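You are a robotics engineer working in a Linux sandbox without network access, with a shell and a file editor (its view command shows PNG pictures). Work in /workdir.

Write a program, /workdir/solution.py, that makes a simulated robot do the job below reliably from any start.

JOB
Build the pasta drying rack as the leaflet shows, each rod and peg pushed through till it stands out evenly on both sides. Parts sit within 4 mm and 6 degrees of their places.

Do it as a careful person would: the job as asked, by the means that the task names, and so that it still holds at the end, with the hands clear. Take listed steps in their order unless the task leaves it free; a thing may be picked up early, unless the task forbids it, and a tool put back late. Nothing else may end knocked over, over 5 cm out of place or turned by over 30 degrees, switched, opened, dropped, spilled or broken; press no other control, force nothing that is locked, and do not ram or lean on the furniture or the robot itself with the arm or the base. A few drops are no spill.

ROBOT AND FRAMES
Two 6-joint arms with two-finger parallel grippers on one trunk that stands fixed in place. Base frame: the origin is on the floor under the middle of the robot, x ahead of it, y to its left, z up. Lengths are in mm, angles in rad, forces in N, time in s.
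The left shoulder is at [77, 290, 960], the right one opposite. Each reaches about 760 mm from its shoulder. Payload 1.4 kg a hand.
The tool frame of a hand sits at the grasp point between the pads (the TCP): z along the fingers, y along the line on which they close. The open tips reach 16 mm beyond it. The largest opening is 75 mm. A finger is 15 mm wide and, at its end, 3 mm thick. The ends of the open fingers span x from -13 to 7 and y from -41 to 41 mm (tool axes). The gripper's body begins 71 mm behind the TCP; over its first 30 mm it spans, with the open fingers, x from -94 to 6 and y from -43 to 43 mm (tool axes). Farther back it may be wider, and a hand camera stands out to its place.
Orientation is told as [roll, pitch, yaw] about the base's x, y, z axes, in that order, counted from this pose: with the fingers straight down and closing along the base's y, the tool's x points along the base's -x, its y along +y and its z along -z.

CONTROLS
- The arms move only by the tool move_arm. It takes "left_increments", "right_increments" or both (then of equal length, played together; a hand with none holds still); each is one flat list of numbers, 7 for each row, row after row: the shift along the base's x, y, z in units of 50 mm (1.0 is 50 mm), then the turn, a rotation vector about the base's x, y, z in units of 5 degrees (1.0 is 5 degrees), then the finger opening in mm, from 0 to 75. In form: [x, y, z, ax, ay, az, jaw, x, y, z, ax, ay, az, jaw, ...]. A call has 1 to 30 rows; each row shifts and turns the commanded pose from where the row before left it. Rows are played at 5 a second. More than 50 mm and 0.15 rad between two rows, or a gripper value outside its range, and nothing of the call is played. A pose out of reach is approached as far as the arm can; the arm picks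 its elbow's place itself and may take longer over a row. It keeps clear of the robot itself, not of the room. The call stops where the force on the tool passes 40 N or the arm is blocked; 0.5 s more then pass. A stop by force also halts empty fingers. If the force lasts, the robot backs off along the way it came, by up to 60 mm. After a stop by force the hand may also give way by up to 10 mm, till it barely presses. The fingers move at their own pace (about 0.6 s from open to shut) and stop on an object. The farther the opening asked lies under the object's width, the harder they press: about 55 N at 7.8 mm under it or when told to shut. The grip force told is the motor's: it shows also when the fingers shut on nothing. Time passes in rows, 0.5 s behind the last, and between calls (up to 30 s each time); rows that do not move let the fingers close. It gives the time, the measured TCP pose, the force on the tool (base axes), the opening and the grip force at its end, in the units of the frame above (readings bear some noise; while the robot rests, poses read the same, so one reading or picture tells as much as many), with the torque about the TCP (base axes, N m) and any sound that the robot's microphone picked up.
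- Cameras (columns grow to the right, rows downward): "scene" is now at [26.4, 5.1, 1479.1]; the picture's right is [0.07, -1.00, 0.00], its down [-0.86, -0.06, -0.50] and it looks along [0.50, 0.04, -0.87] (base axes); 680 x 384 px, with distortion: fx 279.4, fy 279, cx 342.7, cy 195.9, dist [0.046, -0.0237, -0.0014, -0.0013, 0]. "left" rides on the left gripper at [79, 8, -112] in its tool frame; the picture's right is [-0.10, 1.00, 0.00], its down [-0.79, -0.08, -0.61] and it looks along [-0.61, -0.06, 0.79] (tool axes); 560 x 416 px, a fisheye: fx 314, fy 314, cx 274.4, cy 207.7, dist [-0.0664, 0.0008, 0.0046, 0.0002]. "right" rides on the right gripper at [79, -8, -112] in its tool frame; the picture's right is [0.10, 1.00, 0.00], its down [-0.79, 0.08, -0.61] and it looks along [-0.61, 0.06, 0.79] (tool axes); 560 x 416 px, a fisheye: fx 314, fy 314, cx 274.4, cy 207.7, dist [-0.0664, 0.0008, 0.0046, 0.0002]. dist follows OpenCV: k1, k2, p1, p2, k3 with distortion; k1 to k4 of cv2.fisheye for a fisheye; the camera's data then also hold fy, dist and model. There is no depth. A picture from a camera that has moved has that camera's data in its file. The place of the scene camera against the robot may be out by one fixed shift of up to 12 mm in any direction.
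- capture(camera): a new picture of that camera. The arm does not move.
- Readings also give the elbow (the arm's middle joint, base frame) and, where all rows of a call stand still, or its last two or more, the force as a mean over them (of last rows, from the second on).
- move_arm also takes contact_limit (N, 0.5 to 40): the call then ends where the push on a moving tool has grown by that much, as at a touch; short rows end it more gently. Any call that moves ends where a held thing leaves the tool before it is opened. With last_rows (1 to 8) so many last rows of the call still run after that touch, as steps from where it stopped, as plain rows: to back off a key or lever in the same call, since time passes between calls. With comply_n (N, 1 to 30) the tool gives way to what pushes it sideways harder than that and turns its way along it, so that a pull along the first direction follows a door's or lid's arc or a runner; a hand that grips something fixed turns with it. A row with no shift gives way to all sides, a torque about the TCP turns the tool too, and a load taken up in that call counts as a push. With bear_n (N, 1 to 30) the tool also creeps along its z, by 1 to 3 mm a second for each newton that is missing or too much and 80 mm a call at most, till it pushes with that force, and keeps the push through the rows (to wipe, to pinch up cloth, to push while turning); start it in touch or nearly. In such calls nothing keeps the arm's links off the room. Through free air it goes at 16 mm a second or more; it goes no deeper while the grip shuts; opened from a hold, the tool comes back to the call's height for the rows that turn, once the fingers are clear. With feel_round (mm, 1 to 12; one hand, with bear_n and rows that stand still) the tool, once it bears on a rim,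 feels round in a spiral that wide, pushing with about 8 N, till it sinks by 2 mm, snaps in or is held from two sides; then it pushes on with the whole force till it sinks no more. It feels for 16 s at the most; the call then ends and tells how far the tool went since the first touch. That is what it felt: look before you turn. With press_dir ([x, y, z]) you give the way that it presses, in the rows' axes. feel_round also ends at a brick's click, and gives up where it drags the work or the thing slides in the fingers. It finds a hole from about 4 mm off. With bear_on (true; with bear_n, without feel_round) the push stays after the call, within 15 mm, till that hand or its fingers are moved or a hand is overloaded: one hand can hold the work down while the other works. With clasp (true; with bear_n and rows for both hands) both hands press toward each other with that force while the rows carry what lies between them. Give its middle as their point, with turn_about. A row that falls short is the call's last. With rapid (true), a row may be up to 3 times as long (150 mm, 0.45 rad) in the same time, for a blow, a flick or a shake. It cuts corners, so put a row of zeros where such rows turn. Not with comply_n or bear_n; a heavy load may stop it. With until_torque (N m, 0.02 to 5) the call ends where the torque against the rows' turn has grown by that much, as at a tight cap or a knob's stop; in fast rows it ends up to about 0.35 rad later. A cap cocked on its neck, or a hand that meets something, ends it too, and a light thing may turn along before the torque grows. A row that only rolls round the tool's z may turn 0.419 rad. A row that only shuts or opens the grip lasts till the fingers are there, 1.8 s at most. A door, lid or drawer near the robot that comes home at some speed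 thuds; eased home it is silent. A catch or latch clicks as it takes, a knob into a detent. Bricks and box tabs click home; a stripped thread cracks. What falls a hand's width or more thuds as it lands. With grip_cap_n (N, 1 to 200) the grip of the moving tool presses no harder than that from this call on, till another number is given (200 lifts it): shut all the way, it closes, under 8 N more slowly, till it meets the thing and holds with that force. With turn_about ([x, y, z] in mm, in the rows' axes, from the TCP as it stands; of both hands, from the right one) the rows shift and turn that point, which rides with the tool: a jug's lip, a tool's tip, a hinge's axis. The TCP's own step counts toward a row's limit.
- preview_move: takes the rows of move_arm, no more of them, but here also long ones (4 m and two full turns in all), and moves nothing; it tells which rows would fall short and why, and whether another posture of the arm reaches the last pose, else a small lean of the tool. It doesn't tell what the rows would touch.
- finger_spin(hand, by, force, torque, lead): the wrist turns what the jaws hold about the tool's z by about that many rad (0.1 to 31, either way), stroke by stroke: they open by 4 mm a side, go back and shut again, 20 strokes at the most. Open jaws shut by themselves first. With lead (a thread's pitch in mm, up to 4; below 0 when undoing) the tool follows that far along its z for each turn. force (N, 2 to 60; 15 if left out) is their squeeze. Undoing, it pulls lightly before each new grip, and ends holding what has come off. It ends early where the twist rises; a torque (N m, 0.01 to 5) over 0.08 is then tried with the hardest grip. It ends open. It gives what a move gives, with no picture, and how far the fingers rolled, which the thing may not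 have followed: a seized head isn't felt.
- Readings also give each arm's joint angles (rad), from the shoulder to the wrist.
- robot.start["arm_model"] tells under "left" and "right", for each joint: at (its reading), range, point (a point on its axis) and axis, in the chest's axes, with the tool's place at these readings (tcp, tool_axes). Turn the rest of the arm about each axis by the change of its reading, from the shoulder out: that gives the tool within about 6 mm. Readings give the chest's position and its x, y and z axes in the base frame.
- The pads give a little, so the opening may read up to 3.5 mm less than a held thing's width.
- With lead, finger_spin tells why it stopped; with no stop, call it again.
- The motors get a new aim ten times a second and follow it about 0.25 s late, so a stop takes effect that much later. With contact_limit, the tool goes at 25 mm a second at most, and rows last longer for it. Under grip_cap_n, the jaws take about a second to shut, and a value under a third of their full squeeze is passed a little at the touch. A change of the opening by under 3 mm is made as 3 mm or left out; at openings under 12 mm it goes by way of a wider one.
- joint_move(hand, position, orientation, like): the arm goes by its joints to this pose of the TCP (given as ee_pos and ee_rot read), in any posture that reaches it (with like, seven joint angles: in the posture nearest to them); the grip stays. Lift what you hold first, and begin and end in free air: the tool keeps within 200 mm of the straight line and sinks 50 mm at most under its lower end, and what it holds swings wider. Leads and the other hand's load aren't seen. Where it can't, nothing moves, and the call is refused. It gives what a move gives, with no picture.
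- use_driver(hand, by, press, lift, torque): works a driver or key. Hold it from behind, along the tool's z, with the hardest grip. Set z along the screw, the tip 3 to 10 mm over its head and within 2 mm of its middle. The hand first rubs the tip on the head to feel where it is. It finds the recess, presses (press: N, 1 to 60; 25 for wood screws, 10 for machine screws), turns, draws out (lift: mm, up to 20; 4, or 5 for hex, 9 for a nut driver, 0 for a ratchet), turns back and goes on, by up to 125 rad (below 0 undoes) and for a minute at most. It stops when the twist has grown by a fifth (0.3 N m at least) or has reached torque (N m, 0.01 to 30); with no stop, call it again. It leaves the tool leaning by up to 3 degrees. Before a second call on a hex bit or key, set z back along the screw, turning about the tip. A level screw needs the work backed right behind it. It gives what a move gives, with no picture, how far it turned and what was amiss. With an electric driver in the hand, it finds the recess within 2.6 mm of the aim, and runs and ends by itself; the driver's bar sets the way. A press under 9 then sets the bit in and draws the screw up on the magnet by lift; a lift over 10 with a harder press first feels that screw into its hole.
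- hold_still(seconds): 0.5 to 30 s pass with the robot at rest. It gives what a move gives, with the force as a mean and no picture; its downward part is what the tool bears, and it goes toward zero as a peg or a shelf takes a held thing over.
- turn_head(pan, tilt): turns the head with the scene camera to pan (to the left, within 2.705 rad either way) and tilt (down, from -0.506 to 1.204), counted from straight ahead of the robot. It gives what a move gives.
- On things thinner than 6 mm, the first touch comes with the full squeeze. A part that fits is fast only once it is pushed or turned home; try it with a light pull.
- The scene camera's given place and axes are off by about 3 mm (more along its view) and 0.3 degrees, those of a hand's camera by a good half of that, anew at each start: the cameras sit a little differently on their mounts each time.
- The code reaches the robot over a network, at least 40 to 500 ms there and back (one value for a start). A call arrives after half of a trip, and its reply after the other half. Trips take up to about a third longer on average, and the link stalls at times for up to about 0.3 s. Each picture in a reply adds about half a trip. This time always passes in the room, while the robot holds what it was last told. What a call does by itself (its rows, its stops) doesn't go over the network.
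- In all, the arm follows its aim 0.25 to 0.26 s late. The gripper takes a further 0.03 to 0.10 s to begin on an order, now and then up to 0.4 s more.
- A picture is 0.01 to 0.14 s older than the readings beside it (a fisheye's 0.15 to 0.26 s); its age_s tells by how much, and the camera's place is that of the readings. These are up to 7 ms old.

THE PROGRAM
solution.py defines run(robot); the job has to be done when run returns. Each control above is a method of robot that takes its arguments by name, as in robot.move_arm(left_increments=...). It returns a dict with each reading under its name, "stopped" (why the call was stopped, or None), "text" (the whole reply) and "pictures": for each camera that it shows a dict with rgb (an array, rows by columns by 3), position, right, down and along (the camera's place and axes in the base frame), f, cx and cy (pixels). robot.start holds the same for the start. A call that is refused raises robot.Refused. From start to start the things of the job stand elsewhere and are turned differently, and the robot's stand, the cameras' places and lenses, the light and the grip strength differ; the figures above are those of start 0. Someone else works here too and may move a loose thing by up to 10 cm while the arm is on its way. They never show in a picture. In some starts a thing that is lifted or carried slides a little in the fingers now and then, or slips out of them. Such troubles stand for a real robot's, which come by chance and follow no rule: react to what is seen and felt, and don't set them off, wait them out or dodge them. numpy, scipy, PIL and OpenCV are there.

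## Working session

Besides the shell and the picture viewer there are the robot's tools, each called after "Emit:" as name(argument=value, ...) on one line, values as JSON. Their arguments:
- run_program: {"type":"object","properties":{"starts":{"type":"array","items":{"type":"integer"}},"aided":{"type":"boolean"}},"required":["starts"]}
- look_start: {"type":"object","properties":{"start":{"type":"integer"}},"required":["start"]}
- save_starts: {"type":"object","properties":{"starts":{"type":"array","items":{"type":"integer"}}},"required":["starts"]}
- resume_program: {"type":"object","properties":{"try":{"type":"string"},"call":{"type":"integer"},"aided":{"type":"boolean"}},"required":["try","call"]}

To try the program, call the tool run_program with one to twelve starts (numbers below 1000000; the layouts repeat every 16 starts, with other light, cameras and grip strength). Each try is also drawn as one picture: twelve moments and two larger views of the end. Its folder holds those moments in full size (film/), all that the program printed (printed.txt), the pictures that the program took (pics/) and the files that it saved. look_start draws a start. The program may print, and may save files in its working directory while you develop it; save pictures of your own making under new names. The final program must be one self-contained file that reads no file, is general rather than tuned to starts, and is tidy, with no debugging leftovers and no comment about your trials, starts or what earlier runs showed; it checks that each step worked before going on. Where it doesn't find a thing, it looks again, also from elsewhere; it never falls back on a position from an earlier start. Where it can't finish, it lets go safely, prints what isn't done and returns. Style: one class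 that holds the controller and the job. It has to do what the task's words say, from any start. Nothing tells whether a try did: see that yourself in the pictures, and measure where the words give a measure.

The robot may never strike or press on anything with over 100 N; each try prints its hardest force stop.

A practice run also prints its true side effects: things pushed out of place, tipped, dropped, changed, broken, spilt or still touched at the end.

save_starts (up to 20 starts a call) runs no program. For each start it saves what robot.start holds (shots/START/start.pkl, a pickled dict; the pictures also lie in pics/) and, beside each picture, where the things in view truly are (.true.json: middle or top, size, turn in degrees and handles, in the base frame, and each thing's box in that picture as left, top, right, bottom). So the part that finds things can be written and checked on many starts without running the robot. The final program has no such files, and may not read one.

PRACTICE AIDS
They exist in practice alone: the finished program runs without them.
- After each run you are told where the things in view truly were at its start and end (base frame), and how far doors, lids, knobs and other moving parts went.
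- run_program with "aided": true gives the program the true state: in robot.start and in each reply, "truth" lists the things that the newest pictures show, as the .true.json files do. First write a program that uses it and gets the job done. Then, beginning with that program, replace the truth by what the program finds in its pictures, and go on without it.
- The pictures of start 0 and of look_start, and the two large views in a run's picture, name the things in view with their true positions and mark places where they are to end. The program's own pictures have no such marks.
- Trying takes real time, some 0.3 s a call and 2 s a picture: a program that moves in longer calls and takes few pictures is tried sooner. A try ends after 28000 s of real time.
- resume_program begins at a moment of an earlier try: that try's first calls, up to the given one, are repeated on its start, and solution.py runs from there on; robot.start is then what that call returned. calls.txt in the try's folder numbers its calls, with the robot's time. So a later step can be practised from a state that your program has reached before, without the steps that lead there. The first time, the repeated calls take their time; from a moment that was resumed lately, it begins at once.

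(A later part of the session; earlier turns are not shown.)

```bash
cd /workdir; cat src/b_head.py src/g_fitting.py
```

```text
# The filter's idea of the arms.
JOINT_OFFSET = np.array([0.01, 0.01, 0.012, 0.06, 0.04, 0.06])
JOINT_PLAY = np.array([0.0005, 0.0007, 0.0007, 0.0015, 0.0015, 0.0015])
TOOL_WANDER = np.array([0.9, 0.9, 0.9, 0.2, 0.2, 0.2])
FRICTION_LAG = np.array([4, 14, 9, 9, 9, 8]) / 1000  # how far a moving joint trails its aim
RUN_UP = np.array([8, 18, 18, 18, 10, 10]) / 1000  # the way after which a joint stops repeatably
PLAY = {"upright": 20, "beam": 20, "rod": 16, "peg": 12}  # how much wider than a part the fingers open
MARGIN = {"upright": 6, "beam": 6, "rod": 6, "peg": 2.5}  # the least room for the fingers at a part's place
SPOT_SCORE = {"base": (0.6,), "beam": (0.68, 0.62), "upright": (0.62, 0.62), "rod": (0.48, 0.48), "peg": (0.45, 0.72)}
FOUND_SHARE = {"base": 0.55, "beam": 0.55, "upright": 0.55, "rod": 0.55, "peg": 0.45}  # of the expected edges
TURN_LEVER = np.array([1, 1, 1, 40.0, 40, 40])  # weighs turns against shifts
PEG_REGRIP = 32.0  # how far short of home a peg that is held at its middle has to be let go
PEG_SAG = 5 * DEG
FIRST_SLACK = {"upright": 2.3, "beam": 1.6, "rod": 1.9, "peg": 1.9}  # how near home a part has to be seen
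LAST_SLACK = {**FIRST_SLACK, "rod": 2.9, "peg": 2.9}
MOST_TROUBLES = 8  # with one step
LIGHT_GRIP = 8  # N
WIGGLE = 1.3  # frees a part that sticks
SHORT = "a row fell short"


class Trouble(Exception):
    """A step did not work."""


class Lost(Trouble):
    """Parts are not where the filter has them."""

    def __init__(self, names, sign="cannot be seen"):
        super().__init__(f"the {' and the '.join(names)} {sign} in the expected place")
        self.names = names


class RackBuilder:
    """The controller and the job."""

    def __init__(self, robot):
        self.robot, self.reading = robot, robot.start
        self.random = np.random.default_rng(0)
        self.frames, self.arms, self.cov = {}, {}, np.zeros((0, 0))
        self.rests, self.leaflet, self.picture, self.fits = {}, np.zeros((0, 3)), None, {}
        self.slots = [SimpleNamespace(kind=kind, x=x, part=None, twin=np.eye(4), done=False, troubles=0)
                      for kind, x in STEPS]
        self.add_frame("table", None, frame((0, 0, TABLE_Z)), (0, 0, 3, 0, 0, 0))
        for hand in HANDS:
            self.add_arm(hand)

    def add_arm(self, hand):
        """Takes an arm into the filter. Its readings are least off with the fingers down, ahead of the shoulder."""
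        tool, gap = self.read_tool(hand), self.reading[hand + "_finger_gap"]
        usual = frame(arm_root(hand) + (330, 0, -100), FINGERS_DOWN)
        arm = self.arms[hand] = SimpleNamespace(
            span=self.add_states(6), errors=np.zeros(6), joints=arm_joints(hand, usual)[0],
            command=tool, drag=np.zeros(6), gap=gap, jaw=float(np.clip(gap, 0, 75)), squeeze=200, holds=None, width=0,
            trail=[])
        self.cov[arm.span, arm.span] = np.diag(JOINT_OFFSET ** 2)
        self.add_frame(hand + " root", None, np.eye(4), np.zeros(6))
        self.loosen(hand + " root", (30, 30, 30, 0.4, 0.9, 0.4), about=arm_root(hand))
        self.add_frame(hand, hand + " root", np.eye(4), np.zeros(6))
        self.assume(hand, "table", inverse(self.pose("table")) @ usual, (4, 4, 4, None, None, None))
        self.loosen(hand, TOOL_WANDER)
        arm.joints = arm_joints(hand, tool)[0]
        mount = inverse(tool) @ camera_pose(self.reading["pictures"][hand])
        self.add_frame(hand + " camera", hand, mount, (1.5, 1.5, 1.5, 0.2, 0.2, 0.2))

    def read_tool(self, hand):
        axes = Rotation.from_euler("xyz", self.reading[hand + "_ee_rot"]).as_matrix() @ FINGERS_DOWN
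        return frame(self.reading[hand + "_ee_pos"], axes)

    def take_reading(self, reply):
        self.reading = reply
        for hand in HANDS:
            self.follow_arm(hand, arm_joints(hand, self.read_tool(hand))[0])
            self.arms[hand].gap = reply[hand + "_finger_gap"]


    # ---------------------------------------------------------------- fitting

    def tool_for(self, hand, pose):
        """The hand's pose that gives what it holds a pose."""
        return pose @ inverse(self.load(hand)[1])

    def hosts(self, slot):
        """What a slot's part goes into or onto: a part for each of its tips."""
        if slot.kind in ("upright", "rod"):
            return ["base" if slot.kind == "upright" else "beam"]
        uprights = [other.part for other in self.slots[:2] if other.x * slot.x >= 0]
        return uprights if slot.twin[1, 1] > 0 else uprights[::-1]

    def site(self, slot):
        """A slot's pose, from where its hosts are."""
        base, host = self.pose("base"), self.pose(self.hosts(slot)[0])
        if slot.kind == "beam":
            far, near = (carry(self.pose(other.part), TOP_Z * EZ) for other in self.slots[:2])
            along, across = unit(far - near), unit(np.cross(base[:3, 2], far - near))
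            return frame((far + near) / 2, np.c_[along, across, np.cross(along, across)]) @ frame((BEAM_Z - UPRIGHT_Z - TOP_Z) * EZ)
        at = {"upright": (slot.x, 0, UPRIGHT_Z), "peg": (0, 0, PEG_HOLE_Z), "rod": (slot.x, 0, 0)}[slot.kind]
        return host @ nearest_twin("base", inverse(host) @ base) @ frame(at)

    def aim(self, slot, short):
        """The pose of a slot's part when it is short of home by so much."""
        return self.site(slot) @ slot.twin @ frame(-short * SEATS[slot.kind].way)

    def misses(self, slot):
        """For each tip of a slot's part, how far it is beside its hole's axis and how far short of home."""
        seat, pose = SEATS[slot.kind], inverse(self.aim(slot, 0)) @ self.pose(slot.part)
        miss = carry(pose, seat.tips) - seat.tips
        self.note("tip", slot.part, *(miss + seat.deep * seat.way), turn_of(pose) / DEG,
                  *[self.doubt(slot.part, host, tip)[:3] for host, tip in zip(self.hosts(slot), seat.tips)])
        return np.linalg.norm(np.cross(miss, seat.way), axis=1), -miss @ seat.way

    def in_hole(self, slot):
        """Whether a slot's part has gone in, at least by its tips."""
        slot.twin = nearest_twin(slot.kind, inverse(self.site(slot)) @ self.pose(slot.part))
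        aside, short = self.misses(slot)
        return aside.max() < 4 + SHAPES[slot.kind].radius / 15 * (slot.kind == "rod") and np.abs(short).max() < SEATS[slot.kind].deep - 4

    def thread(self, slot):
        """Tells the filter that a part that has gone in runs through its holes, or its holes round the tenons."""
        seat = SEATS[slot.kind]
        for host, tip in zip(self.hosts(slot), seat.tips):
            if slot.kind in ROUND:
                tip = min(-(inverse(self.aim(slot, 0)) @ self.pose(slot.part))[1, 3], tip[1] - 4) * EY
            hole = carry(inverse(self.pose(host)), self.site(slot)[:3, 3]) * (slot.kind != "beam")
            pose = self.relation(slot.part, host, tip)[0]
            on_axis = frame(np.where(seat.way, pose[:3, 3], hole), pose[:3, :3])
            self.assume(slot.part, host, on_axis, [None if share else 0.4 for share in seat.way] + [None] * 3, tip)

    def allow_sway(self, size):
        """Allows that a touch has shifted the base and has rocked what stands on it."""
        self.loosen("base", size * np.array([0.8, 0.8, 0.1, 0.15, 0.05, 0.2]))
        for name in self.parts():
            kind, parent = self.frames[name].kind, self.frames[name].parent
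            if (kind, parent) == ("upright", "base"):
                self.loosen(name, size * np.array([0.1, 0.1, 0.2, 0.5, 0.4, 0.4]), about=FOOT_Z * EZ)
            elif (kind, parent) == ("beam", "base"):
                self.loosen(name, size * np.array([1, 0.1, 0.1, 0.7, 0.05, 0.5]), about=(FOOT_Z + UPRIGHT_Z - BEAM_Z) * EZ)
            elif (kind, parent) == ("upright", "beam"):
                self.loosen(name, size * np.array([0.05, 0.05, 0.02, 0.25, 0.25, 0.1]), about=(BEAM_Z - UPRIGHT_Z) * EZ)

    def watch(self, hand, slot, size=1.0, inside=False):
        """Both hands' cameras follow up a move of a held part that may have touched the rack. Gives its misses."""
        self.check_hold(hand)
        self.allow_slip(hand, size / 4)
        self.allow_sway(size)
        if inside:
            self.thread(slot)
        lost = [self.see(camera, [slot.part, *self.hosts(slot)]) for camera in (OTHER[hand], hand)]
        if lost[0] and (lost[1] or self.see(OTHER[hand], lost[0])):
            raise Lost(lost[0])
        return self.misses(slot)

    def take_up_watch(self, hand, slot):
        """The free hand finds a place, out of the other's way, from which it sees the held part and its hosts."""
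        seat, body = SEATS[slot.kind], self.body(hand, self.arms[hand].gap, self.load(hand))
        tools = np.array([self.tool_for(hand, self.aim(slot, short)) for short in (seat.deep + 10, seat.deep / 2, -10)])
        keep_off = np.vstack([self.arm_points(hand, joints, body, 15) for joints in self.joints_for(hand, tools)[0]])
        for host, tip in zip(self.hosts(slot), seat.tips):
            self.sight(OTHER[hand], [slot.part, host], tip, keep_off)

    def courses(self, slot, stop=0.0):
        """For each symmetry of a slot's part, poses on its way in till it is short of home by a stop."""
        seat = SEATS[slot.kind]
        steps = [frame(-short * seat.way) for short in (seat.deep + 30, seat.deep / 2 + 15, stop)]
        return self.site(slot) @ symmetries(slot.kind)[:, None] @ steps

    def stop(self, slot):
        """How far short of home a slot's part has to be let go: a peg that is held at its middle needs a new grip."""
        hand = self.holder(slot.part)
        by_end = hand and carry(self.present_grip(hand).pose, 12 * EZ)[1] < -20
        return PEG_REGRIP if slot.kind == "peg" and not by_end else 0.0

    def fitting_holds(self, hand, slot):
        return self.rate_grips(hand, slot.part, self.grip_options(slot.kind, True), self.courses(slot), MARGIN[slot.kind])

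    def pick(self, slot):
        """Lifts a slot's part with a hold that takes it to its place, or else that leaves room for the other hand to."""
        name, pose, courses = slot.part, self.pose(slot.part), self.courses(slot, self.stop(slot))
        self.rests = {}
        if slot.kind in ROUND and 17 < self.frames[name].pose[2, 3] < 25:
            level = turn(EZ * np.arctan2(-pose[0, 1], pose[1, 1]))
            self.rests[slot.kind + " rest"] = frame((*pose[:2, 3], self.pose("table")[2, 3] + 3), level)
        holds = self.holds_on(name, False, shifted(pose, 50 * EZ))
        plans = [(fitting.rating, hold) for hold in holds
                 for fitting in self.rate_grips(hold.hand, name, [hold.grip], courses, MARGIN[slot.kind])]
        if all(rating < 0 for rating, _ in plans):
            takers = {hand: self.fitting_holds(OTHER[hand], slot) for hand in HANDS}
            for hold in holds[:40]:
                found = self.find_hand_over(name, hold.hand, hold.grip, takers[hold.hand], 3.0)
                plans.append((found[0].rating - 15 if found else -50, hold))
        hand = self.take(name, max(plans, key=lambda plan: plan[0] + plan[1].rating)[1])
        self.line(hand, shifted(self.pose(hand), 60 * EZ), 10, 0.8)
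        self.check_hold(hand)

    def bring(self, slot):
        """Gets a slot's part into a hand that can take it to its place. Gives that hand."""
        name = slot.part
        if not self.holder(name):
            self.pick(slot)
        for attempt in range(4):
            giver = self.holder(name)
            given, taker = self.present_grip(giver), OTHER[giver]
            for hold in self.rate_grips(giver, name, [given], self.courses(slot, self.stop(slot)), MARGIN[slot.kind] - 5):
                slot.twin = hold.twin
                return giver
            anyhow = [Hold(0, taker, grip, None) for grip in self.random.permutation(self.grip_options(slot.kind, True))]
            found = self.find_hand_over(name, giver, given, self.fitting_holds(taker, slot))
            found = found or self.find_hand_over(name, giver, given, anyhow)
            if not found or attempt == 3:
                break
            self.hand_over(name, *found)
        raise Trouble(f"no hand can take the {name} to its place")

    def present(self, slot):
        """Brings a slot's part before its hole. Gives the hand that holds it."""
        seat, hand = SEATS[slot.kind], self.bring(slot)
        self.travel(hand, self.tool_for(hand, self.aim(slot, seat.deep + 28)))
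        self.check_hold(hand)
        self.allow_slip(hand, 1.0)
        self.see(hand, [slot.part])
        self.take_up_watch(hand, slot)
        return hand

    def enter(self, hand, slot):
        """Sets the tips of a held part into their holes: strokes to the rim till one ends in line, then a push."""
        seat, wiggle = SEATS[slot.kind], 0.0
        for attempt in range(18):
            aim = self.aim(slot, seat.deep - (1.5 if attempt else -4))
            if self.stroke(hand, self.tool_for(hand, aim), aim[:3, :3] @ seat.way, learn=0.5 if attempt else 1):
                raise Trouble(f"the {slot.part} ran into something")
            aside, short = self.watch(hand, slot, 0.15)
            if aside.max() < 1.1 + 0.05 * attempt and short.min() < seat.deep + 1.2:
                self.line(hand, self.tool_for(hand, self.aim(slot, seat.deep - 12 - 2 * wiggle)), 4 - 2 * wiggle, wiggle=wiggle)
                depth, wiggle = seat.deep - self.watch(hand, slot)[1], WIGGLE
                if depth.min() > 4:
                    return
                host, tip = self.hosts(slot)[depth.argmin()], seat.tips[depth.argmin()]
                on_rim = self.relation(slot.part, host, tip + (0.3 - depth.min()) * seat.way)[0]
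                self.assume(slot.part, host, on_rim, [0.4 if share else None for share in seat.way] + [None] * 3, tip)
        raise Trouble(f"the {slot.part} does not go into its hole")

    def drive(self, hand, slot):
        """Pushes a held part on along its hole, till it is as far as the grip allows or sticks for the third time.
        Rods and pegs bind unless the grip is light and the pads stay in line with the hole."""
        seat, round_part, axes = SEATS[slot.kind], slot.kind in ROUND, self.load(hand)[1][:3, :3]
        goal, ahead, stuck = self.stop(slot) if round_part else -4.0, 0.0, 0
        short, near = self.misses(slot)[1].mean(), 1.4 if goal == 0 else 6.0

        def tool(depth):
            load = self.load(hand)[1]
            return self.aim(slot, depth) @ inverse(swivelled(load, axes) if round_part else load)

        for _ in range(12):
            if abs(short - goal) < near or stuck == 3:
                return
            if round_part:
                self.set_jaw(hand, 0, LIGHT_GRIP)
            if np.linalg.norm(turn_of(inverse(tool(short)) @ self.pose(hand))) > 2 * DEG:
                self.line(hand, tool(short), 3)
            target = short + (goal - short) / np.ceil(abs(short - goal) / seat.step)
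            self.line(hand, tool(target - ahead), 2 if stuck else 5, wiggle=WIGGLE if stuck else 0)
            before, short = short, self.watch(hand, slot, inside=True)[1].mean()
            self.note("drive", target, ahead, short)
            if short - target + ahead > 9 and before - short < 0.4 * (before - target) and short > goal + near:
                self.line(hand, tool(min(short + 6, seat.deep - 8)), 5)
                short, ahead, stuck = self.watch(hand, slot, inside=True)[1].mean(), 0.0, stuck + 1
            else:
                ahead = np.clip(ahead + 0.7 * (short - target), -6, 8)

    def inspect(self, slot):
        """Looks how far a part that no hand holds has gone in: from where the hands are, then from other places."""
        seat, name, hosts, ends, seen = SEATS[slot.kind], slot.part, self.hosts(slot), 0.0, False
        hands = sorted(HANDS, key=lambda hand: np.linalg.norm(self.pose(hand)[:3, 3] - self.pose(name)[:3, 3]))
        self.allow_move(name, 1.5)
        self.thread(slot)
        for attempt, hand in enumerate(hands[::-1] + hands * 2):
            lost = self.look(hand, [name, hosts[0]]) if attempt > 1 else self.see(hand, [name, *hosts])
            self.note("inspect", name, lost, np.round(self.fits[name], 2))
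            seen |= name not in lost and self.fits[name].length > 50
            ends += self.fits[name].ends
            if lost or ends < 0:
                self.allow_move(name, 2)
                ends = 0.0
            sure = max(self.doubt(name, host, tip)[:3] @ np.abs(seat.way) for host, tip in zip(hosts, seat.tips)) < 0.7
            if attempt and not lost and sure and (slot.kind not in ROUND or ends > 8):
                return
        raise Trouble(f"cannot see how far the {name} has gone in") if seen else Lost([name])

    def fill(self, slot, slack):
        """Fits a slot's part, from whatever state it is in, till it is seen to be home within some slack (mm)."""
        for attempt in range(6):
            hand = self.holder(slot.part)
            if not hand and self.in_hole(slot):
                self.inspect(slot)
                if self.in_hole(slot) and np.abs(self.misses(slot)[1]).max() < min(slack + 0.4 * attempt, 3.3):
                    return
            if not self.in_hole(slot):
                hand = self.present(slot)
                self.enter(hand, slot)
            else:
                hand = hand or self.take(slot.part, self.holds_on(slot.part, True, self.aim(slot, 0))[0])
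                self.in_hole(slot)
                self.thread(slot)
                self.see(hand, [slot.part])
                self.take_up_watch(hand, slot)
            self.drive(hand, slot)
            self.let_go(hand, slot)
        raise Trouble(f"the {slot.part} does not get home")

    def let_go(self, hand, slot):
        """Leaves a part in its hole. A peg that is in by its tip alone sags."""
        short, entry = self.misses(slot)[1].max(), self.frames[slot.part]
        self.release(hand, self.hosts(slot)[0] if slot.kind in ROUND else "base")
        if slot.kind == "peg" and short > 28:
            rim, up = (short - 11) * EY, self.pose(slot.part)[2, :3]
            entry.pose = entry.pose @ frame(rim, turn(np.cross(EY, up) * PEG_SAG)) @ frame(-rim)
```

```bash
cd /workdir; cat src/e_motion.py src/h_job.py
```

```text
    # ---------------------------------------------------------------- moving

    def joints_for(self, hand, pose):
        """The joint readings at which a hand truly has a pose, and the room left there (mm, below 0: none)."""
        joints, reach = arm_joints(hand, inverse(self.frames[hand + " root"].pose) @ pose @ inverse(self.frames[hand].pose))
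        joints = joints - self.arms[hand].errors
        return joints, np.minimum(reach, 150 * np.minimum(joints - JOINT_LOW, JOINT_HIGH - joints).min(-1))

    def pose_for(self, hand, joints):
        return self.frames[hand + " root"].pose @ arm_pose(hand, joints + self.arms[hand].errors) @ self.frames[hand].pose

    def play(self, hand, aims, **options):
        """Sends the arm through aims, given as the tool's poses in its readings. Gives why it stopped, or None."""
        arm, rows = self.arms[hand], []
        for aim in aims:
            step = np.r_[aim[:3, 3] - arm.command[:3, 3], turn_of(aim @ inverse(arm.command))]
            count = 1 + int(max(np.linalg.norm(step[:3]) / 48, np.linalg.norm(step[3:]) / 0.14))
            rows += [np.r_[step[:3] / 50 / count, step[3:] / (5 * DEG) / count, arm.jaw]] * count
            arm.command = aim
        for first in range(0, len(rows), 30):
            increments = {hand + "_increments": np.ravel(rows[first:first + 30]).tolist()}
            self.take_reading(self.robot.move_arm(**increments, **options))
            if self.reading["stopped"] or "out of reach" in self.reading["text"]:
                arm.command, arm.drag = self.read_tool(hand), np.zeros(6)
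                return self.reading["stopped"] or SHORT
        return None

    def follow(self, hand, path, learn=0.0):
        """Moves through joint readings, aiming ahead by the joints' friction. In free air, a share (learn)
        of what the arm misses at the end is made up for in later moves."""
        arm, aims = self.arms[hand], []
        for before, joints in zip([arm.joints, *path], path):
            arm.drag = np.clip(arm.drag + (joints - before) / 0.003, -1, 1)
            aims.append(arm_pose(hand, joints + FRICTION_LAG * arm.drag))
        stopped = self.play(hand, aims + aims[-1:] * 2)
        arm.command = blend(arm.command, arm_pose(hand, arm.joints + FRICTION_LAG * arm.drag), learn)
        return stopped

    def line(self, hand, pose, step=12.0, learn=0.0, wiggle=0.0):
        """Moves the hand straight to a pose, by a step (mm) in each row; with a wiggle (mm), in a screw round that line."""
        start = self.pose(hand)
        change, way = offset(inverse(start) @ pose), unit(pose[:3, 3] - start[:3, 3])
        count = 1 + int(max(np.linalg.norm(change[:3]), 300 * np.linalg.norm(change[3:])) / step)
        aside = wiggle * unit(np.cross(way, self.random.normal(size=3)))
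        poses = [shifted(blend(start, pose, k / count), turn(k * way) @ aside) for k in range(1, count)]
        path, room = self.joints_for(hand, np.array(poses + [pose]))
        return self.follow(hand, path[:max(1, np.cumprod(room > -2).sum())], learn)

    def stroke(self, hand, pose, way, back=25.0, learn=1.0):
        """Backs off and runs up to a pose along a way. Small moves stick, but the same stroke ends alike each time."""
        path = self.joints_for(hand, np.array([shifted(pose, -share * back * way) for share in (1, 0.65, 0.3, 0)]))[0]
        run = path[-1] - path[0]
        start = path[0] - np.where(run < 0, -1, 1) * np.maximum(RUN_UP - np.abs(run), 0)
        return self.follow(hand, [(self.arms[hand].joints + start) / 2, start, start, start, *path[1:]], learn)

    def set_jaw(self, hand, jaw, squeeze=200):
        arm, order = self.arms[hand], (float(np.clip(jaw, 0, 75)), squeeze)
        if order != (arm.jaw, arm.squeeze):
            arm.jaw, arm.squeeze = order
            self.play(hand, [arm.command] * 4, grip_cap_n=squeeze)

    def body(self, hand, gap, load=None):
        """A hand's solids, all but the fingers with some to spare, and points on them, in its own axes.
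        A load is the kind and pose of a held part."""
        solids = self.hand_solids(hand, np.eye(4), gap)
        solids[2:] = [planes - (0, 0, 0, 7) for planes in solids[2:]]
        points = [finger_skin(side) + EY * side * gap / 2 for side in (-1, 1)]
        points += [PALM.skin[::7], carry(self.frames[hand + " camera"].pose, CAMERA_BOX.skin[::3])]
        if load:
            solids += [moved_solid(load[1], planes) for planes in SHAPES[load[0]].solids]
            points.append(carry(load[1], SHAPES[load[0]].skin[::3]))
        points = np.vstack(points)
        size = max(len(planes) for planes in solids)
        return SimpleNamespace(planes=np.vstack([np.resize(planes, (size, 4)) for planes in solids]), count=len(solids),
                               points=points, low=points.min(0)[:, None] - 7, high=points.max(0)[:, None] + 7)

    def load(self, hand):
        name = self.arms[hand].holds
        return name and (self.frames[name].kind, inverse(self.pose(hand)) @ self.pose(name))

    def arm_points(self, hand, joints, body, berth=0.0):
        """An arm as an obstacle: points, each with a radius."""
        points, links = carry(self.pose_for(hand, joints), body.points), link_centres(hand, joints)
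        return np.r_[np.c_[points, np.full(len(points), berth)], np.c_[links, np.full(len(links), LINK_RADIUS + berth)]]

    def obstacles(self, ignore=(), arm=None, berth=15.0):
        """Points on the things on the table, and on an arm if one is named."""
        things = [(self.frames[name].kind, self.pose(name)) for name in self.parts() if name not in ignore]
        points = np.vstack([PLATFORM] + [carry(pose, SHAPES[kind].skin) for kind, pose in things + list(self.rests.items())])
        points = points[points[:, 2] > self.frames["table"].pose[2, 3] + 2]
        points = np.r_[np.c_[points, np.zeros(len(points))], np.c_[self.leaflet, np.full(len(self.leaflet), 8)]]
        if arm:
            points = np.r_[points, self.arm_points(arm, self.arms[arm].joints, self.body(arm, self.arms[arm].gap), berth)]
        return np.asfortranarray(points)

    @staticmethod
    def body_clearance(body, tool, obstacles, most):
        into, radius = inverse(tool), obstacles[:, 3]
        local = into[:3, :3] @ obstacles[:, :3].T + into[:3, 3:]
        near = np.maximum(body.low - local, local - body.high).max(0) - radius < most
        if not near.any():
            return most
        depth = (body.planes[:, :3] @ local[:, near] + body.planes[:, 3:]).reshape(body.count, -1, near.sum())
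        return min(most, (depth.max(1).min(0) - radius[near]).min())

    def clearance(self, hand, joints, body, obstacles, most=40.0):
        """How far an arm with its hand stays from the obstacles and the table, which the fingers may graze."""
        tool, links = self.pose_for(hand, joints), link_centres(hand, joints)
        least = min(most, (body.points @ tool[2, :3]).min() + tool[2, 3] - self.frames["table"].pose[2, 3] + 3)
        least = self.body_clearance(body, tool, np.column_stack([links[:6], np.full(6, LINK_RADIUS)]), least)
        least = self.body_clearance(body, tool, obstacles, least)
        low, high = links[1:].min(0)[:, None], links[1:].max(0)[:, None]
        near = obstacles[np.maximum(low - obstacles.T[:3], obstacles.T[:3] - high).max(0) - obstacles[:, 3] < LINK_RADIUS + least]
        return (cdist(links[1:], near[:, :3]) - near[:, 3] - LINK_RADIUS).min(initial=least)

    def route(self, hand, goal, berth, effort):
        """A free way to joint readings, as the corners of straight legs. The corners of the last ways serve again."""
        arm = self.arms[hand]
        body, obstacles = self.body(hand, arm.gap, self.load(hand)), self.obstacles([arm.holds], OTHER[hand], berth)
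        nodes = [arm.joints, goal]
        ends = [(joints, self.clearance(hand, joints, body, obstacles)) for joints in nodes]

        def free(start, end, margin):
            length, share = max(np.abs(end - start) @ JOINT_LEVER, 1), 0.0
            while share < 1:
                joints = start + share * (end - start)
                need = min([margin] + [room - 2 + 0.06 * np.abs(joints - near) @ JOINT_LEVER for near, room in ends])
                room = self.clearance(hand, joints, body, obstacles, 60)
                if room < need:
                    return False
                share += max(1.5 * room, 15) / length
            return True

        for pose in [self.pose_for(hand, joints) for joints in nodes]:
            back = -pose[:3, 2]
            vias = [shifted(pose, by) for by in (50 * EZ, 120 * EZ, 50 * back, 110 * back, 60 * (back + EZ), 130 * (back + EZ))]
            nodes += [joints for joints, room in zip(*self.joints_for(hand, np.array(vias))) if room > 5]
        nodes += arm.trail
        for share in self.random.uniform(0, 1, 90):
            joints = arm.joints + share * (goal - arm.joints) + self.random.normal((0, -0.35, 0, -0.1, 0, 0), 0.3)
            if self.joints_for(hand, self.pose_for(hand, joints))[1] > 10 and joints[2] > 0.6:
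                nodes.append(joints)
        for margin, tries in ((30, 100), (15, 400), (7, 600)):
            lengths, checked = cdist(nodes * JOINT_LEVER, nodes * JOINT_LEVER) + 60, set()
            for _ in range(int(effort * tries)):
                before, way = dijkstra(lengths, indices=0, return_predecessors=True)[1], [1]
                while way[0] > 0:
                    way.insert(0, before[way[0]])
                if way[0] < 0:
                    break
                for leg in [(k, k) for k in way] + list(zip(way, way[1:])):
                    if leg not in checked and not free(nodes[leg[0]], nodes[leg[1]], margin):
                        lengths[leg if leg[0] != leg[1] else leg[0]] = np.inf
                        break
                    checked.add(leg)
                else:
                    arm.trail = ([nodes[k] for k in way] + arm.trail)[:14]
                    return [nodes[k] for k in way]
        return None

    def travel(self, hand, pose, legs=None, make_room=True):
        """Takes a hand to a pose by a free way, with a wider berth for the other arm if the robot holds it back.
        If there is none, the other hand makes room, unless it holds something."""
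        arm, goal, other = self.arms[hand], self.joints_for(hand, pose)[0], OTHER[hand]
        may_move = make_room and not self.arms[other].holds
        for attempt in range(6):
            if np.abs(goal - arm.joints).max() < (0.08 if attempt else 0.02):
                return
            legs = legs or self.route(hand, goal, 15.0 + 12 * attempt, 0.5 if may_move else 2)
            if may_move and (legs is None or attempt > 1):
                self.travel(other, parking_pose(other), make_room=False)
                return self.travel(hand, pose, make_room=False)
            if legs is None:
                raise Trouble(f"no free way for the {hand} hand")
            path = []
            for start, end in zip(legs, legs[1:]):
                count = 2 + int(np.linalg.norm((end - start) * JOINT_LEVER) / 28)
                path += [start + (end - start) * (1 - np.cos(np.pi * (k + 1) / count)) / 2 for k in range(count)]
            if self.follow(hand, path, 0.6) not in (None, SHORT):
                raise Trouble(f"the {hand} arm was stopped on its way")
            legs = None
        raise Trouble(f"the {hand} arm did not get to its goal")

    def park(self, *hands):
        for hand in hands:
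            if np.abs(self.pose(hand) - parking_pose(hand)).max() > 40:
                self.travel(hand, parking_pose(hand))

    # ---------------------------------------------------------------- the job

    def choose(self, slot):
        """Gives a slot a loose part of its kind: the nearest one, after a trouble the next."""
        if slot.part and self.frames[slot.part].parent != "table":
            return
        if "base" in self.missing() or not self.loose(slot.kind):
            self.survey()
        loose = self.loose(slot.kind)
        if "base" in self.missing() or not loose:
            raise Trouble("cannot find: " + ", ".join(self.missing()))
        slot.part = loose[slot.troubles % len(loose)]

    def loose(self, kind):
        names = [name for name in self.parts() if (self.frames[name].kind, self.frames[name].parent) == (kind, "table")]
        return sorted(names, key=lambda name: self.pose(name)[0, 3])

    def settle(self, slot):
        """Tells the filter how an upright or the beam sits once it is home. The uprights then sway with the beam."""
        if slot.kind == "upright":
            foot = inverse(self.pose("base")) @ self.aim(slot, 0) @ frame(FOOT_Z * EZ)
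            self.assume(slot.part, "base", foot, (0.3, 0.3, 0.2, 1, 1, 1), FOOT_Z * EZ)
        elif slot.kind == "beam":
            seat = frame(BEAM_Z * EZ) @ nearest_twin("beam", self.frames["beam"].pose)
            self.assume("beam", "base", seat, (2, 3, 0.3, 1, 0.15, 1.5))
            for other in self.slots[:2]:
                self.attach(other.part, "beam")

    def free_hands(self, slot):
        """Gets the hands out of whatever they were doing: a part that is well in its hole stays there."""
        for hand, arm in self.arms.items():
            fitting = arm.holds and arm.holds == slot.part and "base" in self.parts()
            depth = SEATS[slot.kind].deep - self.misses(slot)[1].max() if fitting and self.near_hole(slot) else -99
            if depth > 9 and self.in_hole(slot):
                self.let_go(hand, slot)
            elif arm.holds and arm.gap < arm.width - 5:
                self.forget(arm.holds)
                arm.holds = None
            elif depth > -15:
                self.set_jaw(hand, 0)
                self.line(hand, shifted(self.pose(hand), -30 * self.pose(slot.part)[:3, :3] @ SEATS[slot.kind].way), 6)
            elif not arm.holds and self.clearance(hand, arm.joints, self.body(hand, arm.gap), self.obstacles()) < 15:
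                self.withdraw(hand, max(arm.jaw, arm.gap + 14))

    def near_hole(self, slot):
        self.in_hole(slot)
        return self.misses(slot)[0].max() < 20

    def find_again(self, name):
        """Looks from several places for a part that is held or fitted. Gives whether it is still about there."""
        hands = [hand for hand in HANDS if not self.arms[hand].holds]
        for size, hand in zip((2, 4, 6, 8), hands * 4):
            self.allow_move(name, size)
            lost = self.look(hand, [name, "base"])
            if name not in lost and self.fits[name].length > 50:
                return True
            if "base" in lost and size == 4 and not self.holder(name):
                self.forget("base")
                self.survey()
        return False

    def recover(self, slot, trouble):
        """After a trouble, finds out where the parts have got to."""
        self.free_hands(slot)
        for name in trouble.names if isinstance(trouble, Lost) else ():
            entry = self.frames[name]
            if entry.kind and entry.parent == "table":
                for other in self.loose(entry.kind):
                    self.forget(other)
            elif entry.kind and "base" in self.parts() and not self.find_again(name):
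                if self.holder(name):
                    self.lay_down(self.holder(name))
                self.forget(name)
        if self.missing():
            self.survey()
        for hand, arm in self.arms.items():
            if arm.holds and (slot.troubles % 4 == 0 or slot is not self.next_slot()):
                self.lay_down(hand)
        self.park(*[hand for hand, arm in self.arms.items() if not arm.holds])

    def next_slot(self):
        return next((slot for slot in self.slots if not slot.done), None)

    def work_off(self, slack):
        """Fills the open slots in their order."""
        slot = trouble = None
        while self.next_slot():
            try:
                if trouble:
                    self.recover(slot, trouble)
                slot, trouble = self.next_slot(), None
                self.choose(slot)
                self.fill(slot, slack[slot.kind])
                self.settle(slot)
                slot.done = True
                self.note("done", slot.part)
            except (Trouble, self.robot.Refused) as error:
                print(f"Trouble: {error}.")
                slot.troubles, trouble = slot.troubles + 1, error
                if slot.troubles > MOST_TROUBLES:
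                    raise

    def leave(self):
        """Lets go safely and takes the hands clear."""
        if self.next_slot():
            self.free_hands(self.next_slot())
        for hand, arm in self.arms.items():
            if arm.holds:
                self.lay_down(hand)
        self.park(*HANDS)

    def build(self):
        """Builds the rack, then checks every peg and rod once more."""
        try:
            self.take_reading(self.robot.turn_head(pan=0.0, tilt=1.0))
            picture = self.robot.capture(camera="scene")["pictures"]["scene"]
            self.add_frame("scene camera", None, camera_pose(picture), (7, 7, 8, 0.35, 0.35, 0.35))
            self.work_off(FIRST_SLACK)
            for slot in self.slots:
                slot.done = slot.kind not in ROUND
            self.work_off(LAST_SLACK)
        except (Trouble, self.robot.Refused):
            print("Giving up.")
        try:
            self.leave()
        except (Trouble, self.robot.Refused) as error:
            print(f"Not done: the hands are not clear, as {error}.")
        undone = [f"the {slot.kind} at {slot.x:.0f} mm along the base" for slot in self.slots if not slot.done]
        print("Not done, or not confirmed: " + ", ".join(undone) + "." if undone else "The rack is built.")

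    def note(self, *what):
        pass


def run(robot):
    RackBuilder(robot).build()
```

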